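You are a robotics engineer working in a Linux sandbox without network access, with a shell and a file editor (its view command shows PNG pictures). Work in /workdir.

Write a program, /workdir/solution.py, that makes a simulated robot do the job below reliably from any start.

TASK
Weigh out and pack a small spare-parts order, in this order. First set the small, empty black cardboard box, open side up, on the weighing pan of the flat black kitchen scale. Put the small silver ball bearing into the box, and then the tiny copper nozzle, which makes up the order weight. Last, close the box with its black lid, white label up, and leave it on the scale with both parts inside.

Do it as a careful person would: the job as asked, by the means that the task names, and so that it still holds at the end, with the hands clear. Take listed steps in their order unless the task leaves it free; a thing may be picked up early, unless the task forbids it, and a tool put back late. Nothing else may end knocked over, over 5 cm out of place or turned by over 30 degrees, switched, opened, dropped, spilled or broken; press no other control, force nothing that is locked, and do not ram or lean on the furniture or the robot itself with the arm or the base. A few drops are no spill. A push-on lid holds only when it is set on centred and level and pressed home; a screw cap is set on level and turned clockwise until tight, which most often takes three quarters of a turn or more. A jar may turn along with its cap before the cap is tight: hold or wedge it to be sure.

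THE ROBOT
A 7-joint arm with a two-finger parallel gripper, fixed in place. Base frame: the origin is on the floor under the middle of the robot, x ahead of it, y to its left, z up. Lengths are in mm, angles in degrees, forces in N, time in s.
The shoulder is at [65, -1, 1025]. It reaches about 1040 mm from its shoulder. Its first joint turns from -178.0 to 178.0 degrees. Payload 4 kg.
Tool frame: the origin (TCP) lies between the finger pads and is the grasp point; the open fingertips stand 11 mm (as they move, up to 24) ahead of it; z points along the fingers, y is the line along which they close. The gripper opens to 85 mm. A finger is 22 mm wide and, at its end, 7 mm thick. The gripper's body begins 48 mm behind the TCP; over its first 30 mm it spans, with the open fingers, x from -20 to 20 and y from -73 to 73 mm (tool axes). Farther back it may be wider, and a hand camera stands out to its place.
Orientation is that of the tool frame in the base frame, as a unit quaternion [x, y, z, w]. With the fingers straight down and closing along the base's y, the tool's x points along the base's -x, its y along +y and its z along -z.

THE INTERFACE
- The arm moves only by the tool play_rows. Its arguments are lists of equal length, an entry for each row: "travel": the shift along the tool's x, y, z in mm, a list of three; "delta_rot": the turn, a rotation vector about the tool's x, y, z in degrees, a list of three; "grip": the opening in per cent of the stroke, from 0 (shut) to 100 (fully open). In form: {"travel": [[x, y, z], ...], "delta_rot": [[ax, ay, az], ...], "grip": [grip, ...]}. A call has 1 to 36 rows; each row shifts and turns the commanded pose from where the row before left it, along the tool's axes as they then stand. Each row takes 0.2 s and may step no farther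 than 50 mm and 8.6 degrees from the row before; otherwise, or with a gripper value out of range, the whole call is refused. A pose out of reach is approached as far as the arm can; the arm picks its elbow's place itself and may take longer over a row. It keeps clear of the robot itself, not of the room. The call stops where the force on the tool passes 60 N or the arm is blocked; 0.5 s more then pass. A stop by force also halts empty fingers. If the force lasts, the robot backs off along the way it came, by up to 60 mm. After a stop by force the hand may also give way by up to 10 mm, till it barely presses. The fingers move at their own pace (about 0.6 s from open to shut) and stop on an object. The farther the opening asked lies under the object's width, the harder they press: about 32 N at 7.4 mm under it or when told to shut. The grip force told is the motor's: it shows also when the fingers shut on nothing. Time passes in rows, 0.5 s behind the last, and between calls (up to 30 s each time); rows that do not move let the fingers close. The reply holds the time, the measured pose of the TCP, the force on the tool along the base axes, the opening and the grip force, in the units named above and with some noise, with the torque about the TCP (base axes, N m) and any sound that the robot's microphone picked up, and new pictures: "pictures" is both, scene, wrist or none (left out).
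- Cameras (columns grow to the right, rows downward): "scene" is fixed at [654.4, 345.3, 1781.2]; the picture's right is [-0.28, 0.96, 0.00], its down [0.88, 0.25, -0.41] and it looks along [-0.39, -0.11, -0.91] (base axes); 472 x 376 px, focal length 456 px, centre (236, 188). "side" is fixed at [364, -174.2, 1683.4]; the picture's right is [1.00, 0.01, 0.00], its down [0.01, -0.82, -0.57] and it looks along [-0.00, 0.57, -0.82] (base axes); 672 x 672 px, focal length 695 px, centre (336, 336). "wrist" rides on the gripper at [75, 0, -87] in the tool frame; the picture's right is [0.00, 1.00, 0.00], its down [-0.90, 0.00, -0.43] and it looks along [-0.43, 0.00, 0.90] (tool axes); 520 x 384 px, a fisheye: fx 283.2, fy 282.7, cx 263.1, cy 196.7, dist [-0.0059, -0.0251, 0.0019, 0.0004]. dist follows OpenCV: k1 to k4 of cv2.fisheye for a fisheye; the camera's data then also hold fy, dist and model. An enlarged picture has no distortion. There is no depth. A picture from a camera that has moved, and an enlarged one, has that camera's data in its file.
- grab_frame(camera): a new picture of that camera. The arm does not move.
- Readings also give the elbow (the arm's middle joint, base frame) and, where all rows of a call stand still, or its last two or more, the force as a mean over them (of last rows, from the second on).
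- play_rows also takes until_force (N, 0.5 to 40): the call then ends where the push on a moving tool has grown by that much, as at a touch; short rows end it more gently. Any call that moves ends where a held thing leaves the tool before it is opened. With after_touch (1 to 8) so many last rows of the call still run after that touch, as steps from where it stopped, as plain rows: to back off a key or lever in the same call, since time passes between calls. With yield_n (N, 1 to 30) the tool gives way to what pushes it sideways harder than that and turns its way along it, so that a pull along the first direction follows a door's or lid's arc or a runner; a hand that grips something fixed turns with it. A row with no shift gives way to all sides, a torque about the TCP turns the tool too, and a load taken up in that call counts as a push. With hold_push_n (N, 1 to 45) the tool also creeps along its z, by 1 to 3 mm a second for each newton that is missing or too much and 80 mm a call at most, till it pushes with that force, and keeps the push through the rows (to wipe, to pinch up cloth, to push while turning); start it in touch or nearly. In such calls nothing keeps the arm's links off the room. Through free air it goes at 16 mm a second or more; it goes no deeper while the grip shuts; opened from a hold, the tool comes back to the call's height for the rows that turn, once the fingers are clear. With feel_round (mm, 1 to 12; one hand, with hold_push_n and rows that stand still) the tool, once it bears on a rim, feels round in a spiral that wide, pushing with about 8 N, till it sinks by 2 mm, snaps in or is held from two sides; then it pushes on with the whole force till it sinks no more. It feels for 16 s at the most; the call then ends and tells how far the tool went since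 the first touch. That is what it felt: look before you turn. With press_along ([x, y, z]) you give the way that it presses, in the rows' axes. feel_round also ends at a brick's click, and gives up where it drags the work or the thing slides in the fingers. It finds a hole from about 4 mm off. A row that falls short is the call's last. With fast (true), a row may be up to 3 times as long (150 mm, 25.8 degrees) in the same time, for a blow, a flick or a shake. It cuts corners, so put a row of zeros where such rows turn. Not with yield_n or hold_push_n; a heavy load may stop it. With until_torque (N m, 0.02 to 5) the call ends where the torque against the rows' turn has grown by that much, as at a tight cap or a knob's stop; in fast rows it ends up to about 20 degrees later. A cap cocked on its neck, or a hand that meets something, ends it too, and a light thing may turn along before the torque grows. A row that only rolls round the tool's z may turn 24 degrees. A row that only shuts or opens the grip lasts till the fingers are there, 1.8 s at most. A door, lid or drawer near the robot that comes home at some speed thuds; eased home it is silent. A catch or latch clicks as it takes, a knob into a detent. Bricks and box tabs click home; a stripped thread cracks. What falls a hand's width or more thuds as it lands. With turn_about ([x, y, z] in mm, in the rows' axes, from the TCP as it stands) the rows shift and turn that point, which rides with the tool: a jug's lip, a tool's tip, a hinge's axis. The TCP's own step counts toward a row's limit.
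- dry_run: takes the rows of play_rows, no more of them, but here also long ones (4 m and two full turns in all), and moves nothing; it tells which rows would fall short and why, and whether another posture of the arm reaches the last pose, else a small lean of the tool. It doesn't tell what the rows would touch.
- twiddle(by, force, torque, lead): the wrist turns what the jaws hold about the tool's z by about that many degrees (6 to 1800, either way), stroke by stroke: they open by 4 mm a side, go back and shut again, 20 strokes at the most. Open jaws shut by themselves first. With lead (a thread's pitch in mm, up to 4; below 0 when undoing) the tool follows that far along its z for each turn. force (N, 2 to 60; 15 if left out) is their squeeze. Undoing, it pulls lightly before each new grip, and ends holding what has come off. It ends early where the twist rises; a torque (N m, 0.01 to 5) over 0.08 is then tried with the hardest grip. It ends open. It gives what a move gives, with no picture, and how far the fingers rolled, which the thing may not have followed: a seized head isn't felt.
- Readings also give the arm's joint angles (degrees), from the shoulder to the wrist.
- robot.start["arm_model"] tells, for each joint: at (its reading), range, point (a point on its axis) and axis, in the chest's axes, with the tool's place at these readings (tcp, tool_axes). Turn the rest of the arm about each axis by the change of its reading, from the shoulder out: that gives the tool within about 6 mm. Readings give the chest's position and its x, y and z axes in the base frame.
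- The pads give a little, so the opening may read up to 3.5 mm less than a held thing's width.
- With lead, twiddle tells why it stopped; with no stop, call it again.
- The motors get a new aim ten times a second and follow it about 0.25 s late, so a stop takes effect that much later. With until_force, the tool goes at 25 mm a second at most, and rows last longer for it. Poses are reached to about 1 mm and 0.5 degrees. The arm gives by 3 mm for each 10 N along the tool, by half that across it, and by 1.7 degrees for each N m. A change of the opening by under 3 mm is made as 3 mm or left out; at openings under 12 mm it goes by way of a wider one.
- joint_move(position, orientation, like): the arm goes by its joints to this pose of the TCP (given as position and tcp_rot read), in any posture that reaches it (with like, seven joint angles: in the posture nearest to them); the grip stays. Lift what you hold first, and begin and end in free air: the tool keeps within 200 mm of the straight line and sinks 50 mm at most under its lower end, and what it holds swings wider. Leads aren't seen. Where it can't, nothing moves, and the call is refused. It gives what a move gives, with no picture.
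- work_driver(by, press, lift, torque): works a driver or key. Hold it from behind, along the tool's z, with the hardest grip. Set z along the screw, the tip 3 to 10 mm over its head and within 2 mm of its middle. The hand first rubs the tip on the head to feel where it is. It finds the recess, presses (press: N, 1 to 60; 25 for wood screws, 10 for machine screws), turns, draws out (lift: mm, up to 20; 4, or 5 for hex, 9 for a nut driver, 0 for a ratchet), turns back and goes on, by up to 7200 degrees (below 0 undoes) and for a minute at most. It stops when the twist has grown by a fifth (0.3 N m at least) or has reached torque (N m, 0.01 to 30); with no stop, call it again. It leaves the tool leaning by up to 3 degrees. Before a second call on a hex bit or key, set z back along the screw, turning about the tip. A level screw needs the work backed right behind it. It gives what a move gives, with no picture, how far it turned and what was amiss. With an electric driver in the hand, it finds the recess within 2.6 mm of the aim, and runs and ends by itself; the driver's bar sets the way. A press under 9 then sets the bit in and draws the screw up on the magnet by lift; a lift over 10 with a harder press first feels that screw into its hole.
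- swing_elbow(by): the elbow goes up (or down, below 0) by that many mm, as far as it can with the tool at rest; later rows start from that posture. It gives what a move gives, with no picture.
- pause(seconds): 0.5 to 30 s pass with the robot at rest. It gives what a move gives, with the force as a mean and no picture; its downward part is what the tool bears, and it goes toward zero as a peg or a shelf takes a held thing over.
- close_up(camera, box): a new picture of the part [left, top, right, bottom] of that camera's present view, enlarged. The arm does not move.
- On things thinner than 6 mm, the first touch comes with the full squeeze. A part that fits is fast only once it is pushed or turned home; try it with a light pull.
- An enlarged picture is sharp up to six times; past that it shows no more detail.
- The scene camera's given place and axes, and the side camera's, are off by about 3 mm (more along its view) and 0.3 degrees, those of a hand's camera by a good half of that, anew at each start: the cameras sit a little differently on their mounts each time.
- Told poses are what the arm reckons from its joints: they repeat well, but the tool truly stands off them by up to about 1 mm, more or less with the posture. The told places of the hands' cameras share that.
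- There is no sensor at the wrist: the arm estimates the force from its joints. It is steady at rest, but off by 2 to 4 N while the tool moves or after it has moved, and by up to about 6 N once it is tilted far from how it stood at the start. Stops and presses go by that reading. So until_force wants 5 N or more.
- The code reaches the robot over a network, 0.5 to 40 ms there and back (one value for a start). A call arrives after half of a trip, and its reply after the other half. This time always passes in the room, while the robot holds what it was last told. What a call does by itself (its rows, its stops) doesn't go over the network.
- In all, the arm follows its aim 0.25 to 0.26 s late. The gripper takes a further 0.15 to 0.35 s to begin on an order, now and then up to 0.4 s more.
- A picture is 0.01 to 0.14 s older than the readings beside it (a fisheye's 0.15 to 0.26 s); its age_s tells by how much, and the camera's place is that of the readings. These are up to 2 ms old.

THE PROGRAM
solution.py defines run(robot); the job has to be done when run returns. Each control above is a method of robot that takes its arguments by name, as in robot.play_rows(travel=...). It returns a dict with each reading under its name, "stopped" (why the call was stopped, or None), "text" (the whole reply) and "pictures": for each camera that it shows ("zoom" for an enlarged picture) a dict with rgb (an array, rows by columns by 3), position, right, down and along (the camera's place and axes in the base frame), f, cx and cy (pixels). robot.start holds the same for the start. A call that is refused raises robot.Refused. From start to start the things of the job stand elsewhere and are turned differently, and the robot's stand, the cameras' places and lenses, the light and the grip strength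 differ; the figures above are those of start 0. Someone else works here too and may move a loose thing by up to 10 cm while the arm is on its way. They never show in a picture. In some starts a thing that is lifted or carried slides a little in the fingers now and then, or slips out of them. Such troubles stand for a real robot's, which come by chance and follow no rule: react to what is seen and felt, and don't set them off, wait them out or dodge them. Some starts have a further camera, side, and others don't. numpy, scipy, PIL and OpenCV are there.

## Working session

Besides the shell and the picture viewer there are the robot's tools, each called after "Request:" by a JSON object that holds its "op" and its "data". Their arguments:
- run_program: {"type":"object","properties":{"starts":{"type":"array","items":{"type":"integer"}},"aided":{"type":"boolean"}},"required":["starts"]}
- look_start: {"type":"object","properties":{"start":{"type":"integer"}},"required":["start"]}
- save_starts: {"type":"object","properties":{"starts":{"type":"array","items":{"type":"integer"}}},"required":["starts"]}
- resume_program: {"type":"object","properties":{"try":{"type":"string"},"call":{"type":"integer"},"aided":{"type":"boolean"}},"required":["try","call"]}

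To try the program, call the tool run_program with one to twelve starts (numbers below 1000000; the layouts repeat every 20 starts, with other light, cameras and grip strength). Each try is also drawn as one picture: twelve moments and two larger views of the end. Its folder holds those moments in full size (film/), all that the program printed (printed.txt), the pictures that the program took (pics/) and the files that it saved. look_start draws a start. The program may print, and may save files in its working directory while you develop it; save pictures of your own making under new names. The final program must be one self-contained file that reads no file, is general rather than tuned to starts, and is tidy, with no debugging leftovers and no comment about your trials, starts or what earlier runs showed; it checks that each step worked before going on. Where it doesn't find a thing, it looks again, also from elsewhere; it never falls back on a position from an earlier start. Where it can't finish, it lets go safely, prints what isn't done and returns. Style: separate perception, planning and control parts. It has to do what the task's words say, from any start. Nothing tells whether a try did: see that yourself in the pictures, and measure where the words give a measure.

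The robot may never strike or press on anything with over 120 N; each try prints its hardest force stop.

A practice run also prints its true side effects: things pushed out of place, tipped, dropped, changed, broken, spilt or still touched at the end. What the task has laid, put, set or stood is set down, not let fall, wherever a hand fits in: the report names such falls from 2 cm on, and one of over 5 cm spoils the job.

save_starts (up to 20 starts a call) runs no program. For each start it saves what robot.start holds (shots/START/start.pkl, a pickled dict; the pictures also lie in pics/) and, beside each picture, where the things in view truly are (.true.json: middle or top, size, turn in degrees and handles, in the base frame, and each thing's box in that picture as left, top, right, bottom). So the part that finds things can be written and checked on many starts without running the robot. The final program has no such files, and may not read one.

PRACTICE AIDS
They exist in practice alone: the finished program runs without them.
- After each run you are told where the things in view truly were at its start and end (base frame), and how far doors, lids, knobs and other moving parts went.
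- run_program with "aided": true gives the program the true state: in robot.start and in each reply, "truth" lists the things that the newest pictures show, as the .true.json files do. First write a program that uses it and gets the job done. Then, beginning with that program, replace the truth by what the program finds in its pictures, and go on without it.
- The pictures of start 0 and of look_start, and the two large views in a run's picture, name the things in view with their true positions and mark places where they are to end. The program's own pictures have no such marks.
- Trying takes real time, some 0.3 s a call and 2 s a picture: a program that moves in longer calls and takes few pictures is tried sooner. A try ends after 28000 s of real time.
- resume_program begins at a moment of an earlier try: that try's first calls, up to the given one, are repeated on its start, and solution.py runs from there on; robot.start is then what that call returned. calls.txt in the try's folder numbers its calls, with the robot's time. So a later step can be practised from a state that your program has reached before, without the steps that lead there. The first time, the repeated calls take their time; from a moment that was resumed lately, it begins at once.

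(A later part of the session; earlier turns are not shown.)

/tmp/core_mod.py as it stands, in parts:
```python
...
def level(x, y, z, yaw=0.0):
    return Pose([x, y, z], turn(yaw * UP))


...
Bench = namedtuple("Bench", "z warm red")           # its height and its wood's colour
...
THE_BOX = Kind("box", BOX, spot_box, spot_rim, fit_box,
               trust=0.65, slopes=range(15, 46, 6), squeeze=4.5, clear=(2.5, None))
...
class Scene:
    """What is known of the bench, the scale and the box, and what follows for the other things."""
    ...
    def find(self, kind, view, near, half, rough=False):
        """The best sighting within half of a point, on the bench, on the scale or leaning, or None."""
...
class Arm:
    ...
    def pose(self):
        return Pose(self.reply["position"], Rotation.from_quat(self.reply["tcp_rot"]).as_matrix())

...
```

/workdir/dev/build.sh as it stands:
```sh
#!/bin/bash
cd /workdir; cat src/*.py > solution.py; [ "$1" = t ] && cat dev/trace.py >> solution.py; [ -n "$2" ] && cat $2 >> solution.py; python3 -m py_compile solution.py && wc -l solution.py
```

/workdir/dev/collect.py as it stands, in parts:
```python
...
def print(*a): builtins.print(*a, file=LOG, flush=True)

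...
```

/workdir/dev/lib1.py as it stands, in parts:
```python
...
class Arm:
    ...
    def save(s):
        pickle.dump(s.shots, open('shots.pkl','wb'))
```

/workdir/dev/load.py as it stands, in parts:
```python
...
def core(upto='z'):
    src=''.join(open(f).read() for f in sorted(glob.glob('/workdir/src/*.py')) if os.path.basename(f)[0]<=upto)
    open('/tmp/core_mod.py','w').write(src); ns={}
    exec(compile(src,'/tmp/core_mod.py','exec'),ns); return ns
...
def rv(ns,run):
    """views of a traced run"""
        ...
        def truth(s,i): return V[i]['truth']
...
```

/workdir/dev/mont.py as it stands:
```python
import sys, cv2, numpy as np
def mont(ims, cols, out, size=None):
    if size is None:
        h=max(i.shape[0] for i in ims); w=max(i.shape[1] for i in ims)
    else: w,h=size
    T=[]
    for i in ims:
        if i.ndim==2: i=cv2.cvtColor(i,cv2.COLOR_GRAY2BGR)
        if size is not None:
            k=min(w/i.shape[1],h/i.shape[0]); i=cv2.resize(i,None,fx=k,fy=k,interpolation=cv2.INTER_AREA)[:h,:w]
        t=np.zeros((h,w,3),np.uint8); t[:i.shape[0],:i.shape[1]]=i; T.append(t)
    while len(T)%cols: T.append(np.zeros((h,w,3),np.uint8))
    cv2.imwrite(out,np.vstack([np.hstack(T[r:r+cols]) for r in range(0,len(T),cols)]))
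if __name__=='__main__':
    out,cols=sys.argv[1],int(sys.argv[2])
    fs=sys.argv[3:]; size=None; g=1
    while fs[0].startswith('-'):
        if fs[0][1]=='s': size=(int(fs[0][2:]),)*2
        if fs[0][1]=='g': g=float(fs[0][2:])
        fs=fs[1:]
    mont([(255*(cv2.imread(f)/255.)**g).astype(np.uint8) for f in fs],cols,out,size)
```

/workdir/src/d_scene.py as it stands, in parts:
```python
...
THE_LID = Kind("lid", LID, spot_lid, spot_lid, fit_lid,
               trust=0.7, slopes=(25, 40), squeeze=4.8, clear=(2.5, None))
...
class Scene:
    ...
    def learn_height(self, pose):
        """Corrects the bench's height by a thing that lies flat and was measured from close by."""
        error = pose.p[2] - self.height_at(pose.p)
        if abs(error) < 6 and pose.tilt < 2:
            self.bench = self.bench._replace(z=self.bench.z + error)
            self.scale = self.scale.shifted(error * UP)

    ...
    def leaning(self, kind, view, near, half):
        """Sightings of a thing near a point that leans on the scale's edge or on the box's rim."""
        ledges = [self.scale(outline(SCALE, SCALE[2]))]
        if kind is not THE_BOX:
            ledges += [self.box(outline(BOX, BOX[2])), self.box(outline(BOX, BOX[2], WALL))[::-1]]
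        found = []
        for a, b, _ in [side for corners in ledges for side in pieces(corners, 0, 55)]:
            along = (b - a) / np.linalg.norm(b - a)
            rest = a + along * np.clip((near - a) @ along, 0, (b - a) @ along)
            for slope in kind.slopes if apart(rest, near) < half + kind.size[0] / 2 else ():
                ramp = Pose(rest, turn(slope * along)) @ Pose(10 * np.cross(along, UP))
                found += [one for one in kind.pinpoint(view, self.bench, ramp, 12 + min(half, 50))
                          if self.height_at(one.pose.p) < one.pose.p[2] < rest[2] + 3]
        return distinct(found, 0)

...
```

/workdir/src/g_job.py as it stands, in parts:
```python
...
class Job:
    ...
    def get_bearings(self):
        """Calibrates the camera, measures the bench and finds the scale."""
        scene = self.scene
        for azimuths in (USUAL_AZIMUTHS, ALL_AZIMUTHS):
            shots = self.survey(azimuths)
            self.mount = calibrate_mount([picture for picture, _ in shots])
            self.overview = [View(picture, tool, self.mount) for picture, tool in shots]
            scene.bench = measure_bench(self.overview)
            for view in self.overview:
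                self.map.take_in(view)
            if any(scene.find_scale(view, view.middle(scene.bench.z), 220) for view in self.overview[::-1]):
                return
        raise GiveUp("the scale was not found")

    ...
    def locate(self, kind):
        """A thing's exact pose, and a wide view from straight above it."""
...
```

View /workdir/runs/023_start302/film.png

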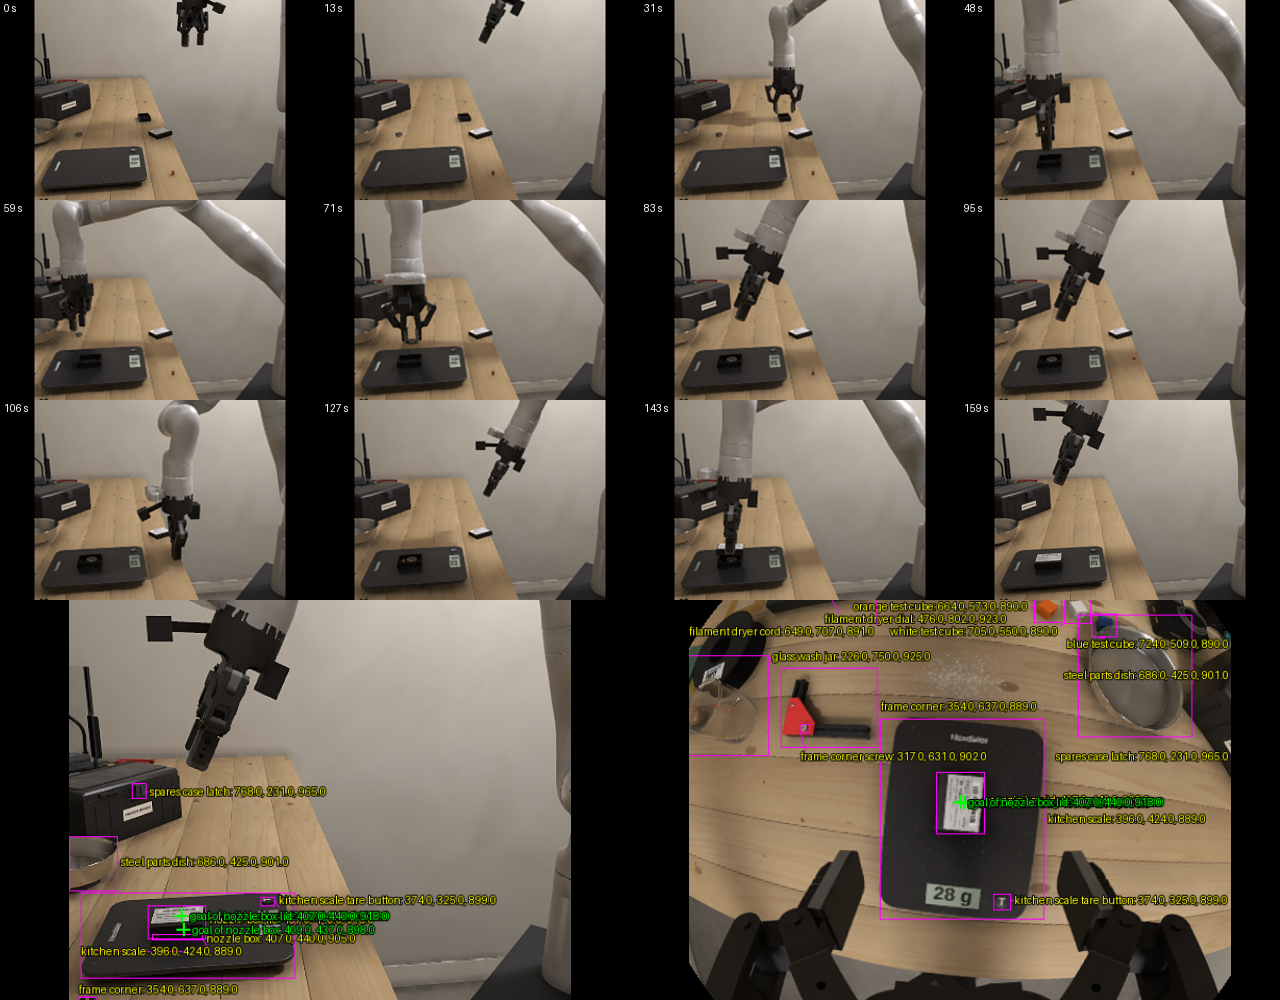

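```bash
cd /workdir && for d in runs/01[0-9]_* runs/02[0-3]_*; do [ -f $d/log.txt ] && echo "$(basename $d | sed 's/.*start//') $(grep -m1 -o 'measure_bench.*-> ([0-9.]*' $d/log.txt | sed 's/.*(//')"; done | sort -n | uniq | awk '{printf "%s:%s ", $1,$2}'; echo; grep -m3 -E "calibrate_mount|measure_bench|find_scale" runs/023_start309/log.txt | cut -c1-250;  grep -m3 -E "calibrate_mount|measure_bench|find_scale" runs/023_start307/log.txt | cut -c1-250; cat dev/trace.py | head -90
```

```text
0:879.65 1:877.91 1:877.95 1:878.39 1:878.56 2:876.90 2:878.29 2:878.33 2:878.67 2:878.88 2:879.20 3:873.44 3:874.55 3:877.30 3:877.31 3:877.52 3:877.82 4:876.55 4:877.59 4:877.67 4:877.71 4:877.94 4:879.20 5:876.04 5:876.14 5:876.59 5:877.32 5:877.87 6:876.47 6:876.54 6:877.06 6:877.47 7:876.05 7:876.13 7:876.43 7:876.51 7:876.86 7:877.09 8:877.14 8:877.60 8:878.24 8:878.66 9:877.23 9:878.24 10:878.29 10:878.57 11:876.81 11:877.37 11:877.76 11:877.78 12:875.64 12:876.78 12:877.89 13:875.88 14:877.20 14:877.86 14:879.04 14:879.12 15:879.69 15:880.71 16:877.01 16:877.43 16:877.97 16:880.01 17:877.83 17:878.65 18:876.68 18:876.74 18:878.72 18:880.01 19:878.68 120:877.04 121:875.88 122:875.47 123:877.94 123:879.52 124:878.20 125:876.31 126:877.16 127:880.22 128:877.71 129:875.40 130:877.85 130:879.33 130:884.27 131:878.94 212:879.18 213:876.83 214:877.04 215:877.57 216:879.32 217:877.45 218:879.08 219:877.86 220:878.17 221:878.95 222:878.46 223:877.20 300:877.83 301:876.69 302:876.49 303:877.24 304:878.14 305:876.26 306:876.86 307:882.21 308:878.49 309:872.84 310:876.19 311:876.89 
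calibrate_mount(({position[ 455.    69.9 1289.7],right[ 0.2 -1.   0. ],down[-1.  -0.2 -0. ],along[ 0. -0. -1.],f400.50,cx260.10,cy365.80,age_s0.23,rgbarr(520, 520, 3)},{position[ 612.2   97.9 1289.8],right[ 0.2 -1.  -0. ],down[-1.  -0.2  0. ],along[-
measure_bench((V1,V2,V3)) -> (872.84,0.40,0.17) 2.9s
find_scale( V6 [392.2 580.  872.8] 220) -> True 0.6s
calibrate_mount(({position[ 454.7   68.9 1289.7],right[ 0.2 -1.  -0. ],down[-1.  -0.2 -0. ],along[ 0.  0. -1.],f400.50,cx260.10,cy365.80,age_s0.19,rgbarr(520, 520, 3)},{position[ 612.4   95.9 1290.9],right[ 0.2 -1.  -0. ],down[-1.  -0.2 -0. ],along[ 
measure_bench((V1,V2,V3)) -> (882.21,0.42,0.18) 2.8s
find_scale( V6 [392.2 579.7 882.2] 220) -> True 0.6s


# ---- dev tracing (never in the final file)
import time as _time, traceback as _tb, pickle as _pk
_LOG = open("log.txt", "w")
_T = {}
_NM = {"box": "nozzle box", "lid": "nozzle box lid", "bearing": "ball bearing", "nozzle": "copper nozzle"}
def _log(*a): print(*a, file=_LOG, flush=True)
def _f(x):
    if isinstance(x, Pose):
        return f"[{x.p[0]:.1f} {x.p[1]:.1f} {x.p[2]:.1f} y{x.yaw:.1f} t{x.tilt:.1f}]"
    if isinstance(x, Kind): return x.name
    if isinstance(x, View): return f"V{getattr(x, 'n', '')}"
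    if isinstance(x, Sighting): return f"{x.score:.2f}{_f(x.pose)}"
    if isinstance(x, Grip): return f"grip{_f(x.tool)}w{x.width}"
    if isinstance(x, np.ndarray): return str(x.round(1)) if x.size < 5 else f"arr{x.shape}"
    if isinstance(x, (list, tuple)): return "(" + ",".join(_f(y) for y in x[:3]) + ")"
    if isinstance(x, dict): return "{" + ",".join(k + _f(v) for k, v in x.items()) + "}"
    if isinstance(x, (float, np.floating)): return f"{x:.2f}"
    if isinstance(x, (Job, Scene, Arm, Map)): return ""
    return str(x)[:60] if not callable(x) else getattr(x, "__name__", "")
def _tr(name):
    t = _T.get(_NM.get(name, ""))
    return f" TRUE {t['centre']} y{t['yaw']} t{t['tilt']} foot{t['foot_top_z'][0]}" if t else ""
_C = []
def _s(x):
    if isinstance(x, Pose): return ("pose", x.p, x.R)
    if isinstance(x, Kind): return ("kind", x.name)
    if isinstance(x, View): return ("view", x.n)
    return ("raw", x)
def _wrap(owner, name):
    f = owner[name] if isinstance(owner, dict) else getattr(owner, name)
    def g(*a, **k):
        t0 = _time.process_time()
        if isinstance(a[0], Scene): _C.append(dict(name=name, args=[_s(x) for x in a[1:]], bench=tuple(a[0].bench), scale=_s(a[0].scale), box=_s(a[0].box), truth=dict(_T)))
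        kn = [x.name for x in a if isinstance(x, Kind)] or {"measure_lid": ["lid"], "bring_to_box": ["box"], "lid_on_box": ["lid"]}.get(name)
        try: r = f(*a, **k)
        except Exception as e:
            _log(f"{name}({' '.join(map(_f, a))}) RAISED {type(e).__name__} {e}" + (_tr(kn[0]) if kn else "")); raise
        _log(f"{name}({' '.join(map(_f, a))}) -> {_f(r)} {_time.process_time() - t0:.1f}s" + (_tr(kn[0]) if kn else ""))
        return r
    if isinstance(owner, dict): owner[name] = g
    else: setattr(owner, name, g)
for _n in "find glimpse find_scale confirm contents scale_is_in_place".split(): _wrap(Scene, _n)
for _n in "next_step locate pick measure_lid bring_to_box lid_on_box let_go put_aside".split(): _wrap(Job, _n)
for _n in "plan_slide plan_grip plan_drop plan_detour is_lying is_closed measure_bench calibrate_mount".split(): _wrap(globals(), _n)
_fb = fit_box
def fit_box(view, guess):
    r = _fb(view, guess); _log(f"fit_box({_f(view)} {_f(guess)}) -> {_f(r)}" + _tr("box")); return r
_V = []
_vi = View.__init__
def _vinit(self, picture, tool, mount):
    _vi(self, picture, tool, mount); self.n = len(_V)
    _V.append(dict(pic=dict(picture, rgb=picture["rgb"].astype(np.uint8)), p=tool.p, R=tool.R, mount=mount.p, truth=dict(_T)))
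View.__init__ = _vinit
class _R:
    def __init__(s, r):
        s.r, s.start, s.Refused, s.n = r, r.start, r.Refused, 0
        if "wrist" not in (s.start.get("pictures") or {}): s.start = dict(s.start, pictures=r.grab_frame(camera="wrist")["pictures"])
    def __getattr__(s, name):
        def g(**k):
            rep = getattr(s.r, name)(**k); s.n += 1
            for t in rep.get("truth") or []: _T[t["name"]] = t
            if "position" in rep:
                P = Pose(rep["position"], Rotation.from_quat(rep["tcp_rot"]).as_matrix())
                extra = [l[:90] for l in rep["text"].split("\n") if "reach" in l or "sound" in l or "hear" in l]
                _log(f"   #{s.n} {name[:5]} n{len(k.get('grip', []))} {_f(P)} w{rep['width']}/{rep['gripper_force']} F{rep['wrist_force']} j3={rep['joint angles'][2]} j4={rep['joint angles'][3]} t{rep['time_s']} {(rep['stopped'] or '')[:50]} {extra or ''}")
            return rep
        return g
_run = run
def run(robot):
    try: _run(_R(robot))
    except Exception:
        _log(_tb.format_exc()); raise
    finally:
        for v in _V: v["pic"]["rgb"] = cv2.imencode(".png", v["pic"]["rgb"])[1]
        _pk.dump(_V, open("views.pkl", "wb")); _pk.dump(_C, open("scene_calls.pkl", "wb"))
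import resource as _res
_run3 = run
def run(robot):
    try: _run3(robot)
    finally: _log("PEAK_MB", _res.getrusage(_res.RUSAGE_SELF).ru_maxrss // 1024, "CPU", round(_time.process_time()))
```

```bash
cd /workdir && grep -E "^(find\(|fit_box)" runs/023_start309/log.txt | head -24 | cut -c1-150; cat > dev/t_z.py <<'EOF'
from load import *
ns=core(); globals().update(ns)
V=rv(ns,'023_start309')
for i in (8,10,14,16,20,22):
    v=V[i]; t=V.truth(i)['nozzle box']
    out=[]
    for z in (868,872.8,876,880,884,888):
        sc=Scene(); sc.bench=Bench(z,0.40,0.17); sc.scale=level(431,460,z,45)
        r=sc.find(THE_BOX,v,np.array([*t['centre'][:2],z]),12)
        out.append(f"{z}:{r.pose.p[2]:.1f}/{r.score:.3f}" if r else f"{z}:None")
    print(i,*out)
EOF
python3 dev/t_z.py
```

```text
find( box V7 [582.7 367.9 872.8] 16 True) -> 1.00[579.2 364.0 872.8 y30.0 t0.0] 0.0s TRUE [579.0, 364.0, 887.0] y-157.0 t0 foot880.0
find( box V8 [579.2 364.  872.8] 12) -> 1.00[579.7 363.8 879.6 y23.1 t0.0] 0.5s TRUE [579.0, 364.0, 887.0] y-157.0 t0 foot880.0
find( box V9 [579.7 363.8 879.6] 16 True) -> 1.00[579.7 363.8 872.8 y30.0 t0.0] 0.0s TRUE [579.0, 364.0, 887.0] y-157.0 t0 foot880.0
find( box V10 [579.7 363.8 872.8] 12) -> 1.00[580.4 363.1 871.3 y23.1 t0.0] 0.5s TRUE [579.0, 364.0, 887.0] y-157.0 t0 foot880.0
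find( box V12 [580.4 363.1 871.3] 16 True) -> None 0.0s TRUE [512.0, 303.0, 887.0] y-159.0 t0 foot880.0
find( box V12 [580.4 363.1 871.3] 120 True) -> 0.88[512.8 300.1 872.8 y15.0 t0.0] 4.2s TRUE [512.0, 303.0, 887.0] y-159.0 t0 foot880.0
find( box V13 [512.8 300.1 872.8] 16 True) -> 0.98[513.9 302.2 872.8 y15.0 t0.0] 0.0s TRUE [512.0, 303.0, 887.0] y-159.0 t0 foot880.0
find( box V14 [513.9 302.2 872.8] 12) -> 1.00[513.0 302.3 879.4 y21.4 t0.0] 0.5s TRUE [512.0, 303.0, 887.0] y-159.0 t0 foot880.0
find( box V15 [513.  302.3 879.4] 16 True) -> 0.98[513.0 302.3 872.8 y15.0 t0.0] 0.0s TRUE [512.0, 303.0, 887.0] y-159.0 t0 foot880.0
find( box V16 [513.  302.3 872.8] 12) -> 0.97[511.9 302.7 871.9 y21.4 t0.0] 0.5s TRUE [512.0, 303.0, 887.0] y-159.0 t0 foot880.0
find( box V19 [511.9 302.7 871.9] 16 True) -> 0.98[513.5 303.1 872.8 y15.0 t0.0] 0.0s TRUE [512.0, 303.0, 887.0] y-159.0 t0 foot880.0
find( box V20 [513.5 303.1 872.8] 12) -> 1.00[512.8 302.3 880.1 y21.2 t0.0] 0.5s TRUE [512.0, 303.0, 887.0] y-159.0 t0 foot880.0
find( box V21 [512.8 302.3 880.1] 16 True) -> 0.98[512.8 302.3 872.8 y15.0 t0.0] 0.0s TRUE [512.0, 303.0, 887.0] y-159.0 t0 foot880.0
find( box V22 [512.8 302.3 872.8] 12) -> 1.00[512.7 302.0 879.5 y21.2 t0.0] 0.5s TRUE [512.0, 303.0, 887.0] y-159.0 t0 foot880.0
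find( box V26 [446.5 470.9 901. ] 16 True) -> 0.96[446.2 471.3 896.6 y45.0 t0.0] 0.2s TRUE [446.0, 471.0, 905.0] y-135.0 t0 foot898.0
find( box V27 [446.2 471.3 896.6] 12) -> 1.00[447.0 470.6 896.5 y45.0 t0.0] 0.8s TRUE [446.0, 471.0, 905.0] y-135.0 t0 foot898.0
find( bearing V29 [702.9  57.2 878.6] 16 True) -> 0.96[702.9 57.2 878.6 y0.0 t0.0] 0.0s TRUE [702.0, 59.0, 883.0] y-5.0 t0 foot880.0
find( bearing V30 [702.9  57.2 878.6] 12) -> 1.00[702.3 58.1 880.0 y0.0 t0.1] 0.0s TRUE [702.0, 59.0, 883.0] y-5.0 t0 foot880.0
find( box V33 [447.  470.6 896.5] 16 True) -> 0.97[447.0 470.6 897.9 y45.0 t0.0] 0.1s TRUE [446.0, 471.0, 905.0] y-135.0 t0 foot898.0
find( box V34 [447.  470.6 897.9] 12) -> 1.00[446.9 470.8 896.6 y45.0 t0.0] 0.5s TRUE [446.0, 471.0, 905.0] y-135.0 t0 foot898.0
find( bearing V36 [493.6 425.6 922.5] 16 True) -> 0.94[500.1 424.6 897.9 y0.0 t0.0] 0.0s TRUE [498.0, 426.0, 901.0] y138.0 t0 foot898.0
find( bearing V37 [500.1 424.6 897.9] 12) -> 1.00[498.9 425.3 897.6 y-0.0 t0.3] 0.0s TRUE [498.0, 426.0, 901.0] y138.0 t0 foot898.0
fit_box(V41 [446.4 471.0 896.4 y45.0 t0.0]) -> 0.85[446.5 471.0 897.0 y44.9 t0.0] TRUE [446.0, 471.0, 905.0] y-135.0 t0 foot898.0
find( box V42 [446.9 470.8 896.6] 16 True) -> 0.97[446.9 470.8 897.1 y45.0 t0.0] 0.1s TRUE [446.0, 471.0, 905.0] y-135.0 t0 foot898.0
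8 868:871.3/0.999 872.8:871.4/0.999 876:871.4/0.992 880:879.8/0.950 884:880.0/1.000 888:879.8/0.950
10 868:871.2/0.998 872.8:871.2/0.998 876:879.5/1.000 880:879.7/0.950 884:879.9/1.000 888:879.7/0.950
14 868:871.3/0.915 872.8:879.4/1.000 876:879.5/1.000 880:879.6/0.950 884:879.9/1.000 888:880.5/1.000
16 868:871.9/0.965 872.8:871.9/0.965 876:879.8/1.000 880:880.0/0.950 884:880.2/1.000 888:881.0/0.975
20 868:871.9/0.979 872.8:880.1/1.000 876:880.2/1.000 880:880.3/0.975 884:881.1/1.000 888:880.5/0.950
22 868:871.7/0.964 872.8:871.7/0.964 876:879.6/1.000 880:879.7/0.950 884:880.0/1.000 888:880.7/0.975
```

```bash
cd /workdir && python3 - <<'EOF'
import re
p='src/d_scene.py'; s=open(p).read()
s=s.replace("if abs(error) < 6 and pose.tilt < 2:","if abs(error) < 10 and pose.tilt < 2:")
s=s.replace("""        if kind is not THE_BOX:
            ledges +=""","""        if self.box and kind is not THE_BOX:
            ledges +=""")
open(p,'w').write(s)
p='src/g_job.py'; s=open(p).read()
s=s.replace('''"""Calibrates the camera, measures the bench and finds the scale."""''','''"""Calibrates the camera, finds the scale, and measures the bench: last by the lid's sharp label."""''')
s=s.replace("""for view in self.overview[::-1]):
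                return
""","""for view in self.overview[::-1]):
                return scene.learn_height(self.locate(THE_LID)[0])
""")
open(p,'w').write(s)
EOF
dev/build.sh t; ls runs/023_start302/film | head -20; python3 -c "
from PIL import Image
im=Image.open('runs/023_start302/film.png'); im.crop((140,895,450,950)).resize((1240,220),Image.LANCZOS).save('v/a.png')"
grep -hE "^locate\( lid" runs/02[23]_*/log.txt | awk '{print $6}' | sort -n | tr '\n' ' '
```

```text
1438 solution.py
00_0s.png
01_13s.png
02_31s.png
03_48s.png
04_59s.png
05_71s.png
06_83s.png
07_95s.png
08_106s.png
09_127s.png
10_143s.png
11_159s.png
878.4 878.7 878.9 878.9 879.0 879.0 879.1 879.2 879.4 879.4 879.4 879.5 879.6 879.7 879.7 879.7 879.8 879.8 879.9 879.9 879.9 880.0 880.1 880.1 880.3 880.3 900.6 900.8 900.9 901.0 901.0 901.0 901.1 901.1 901.3 901.4 901.5 901.7 
```

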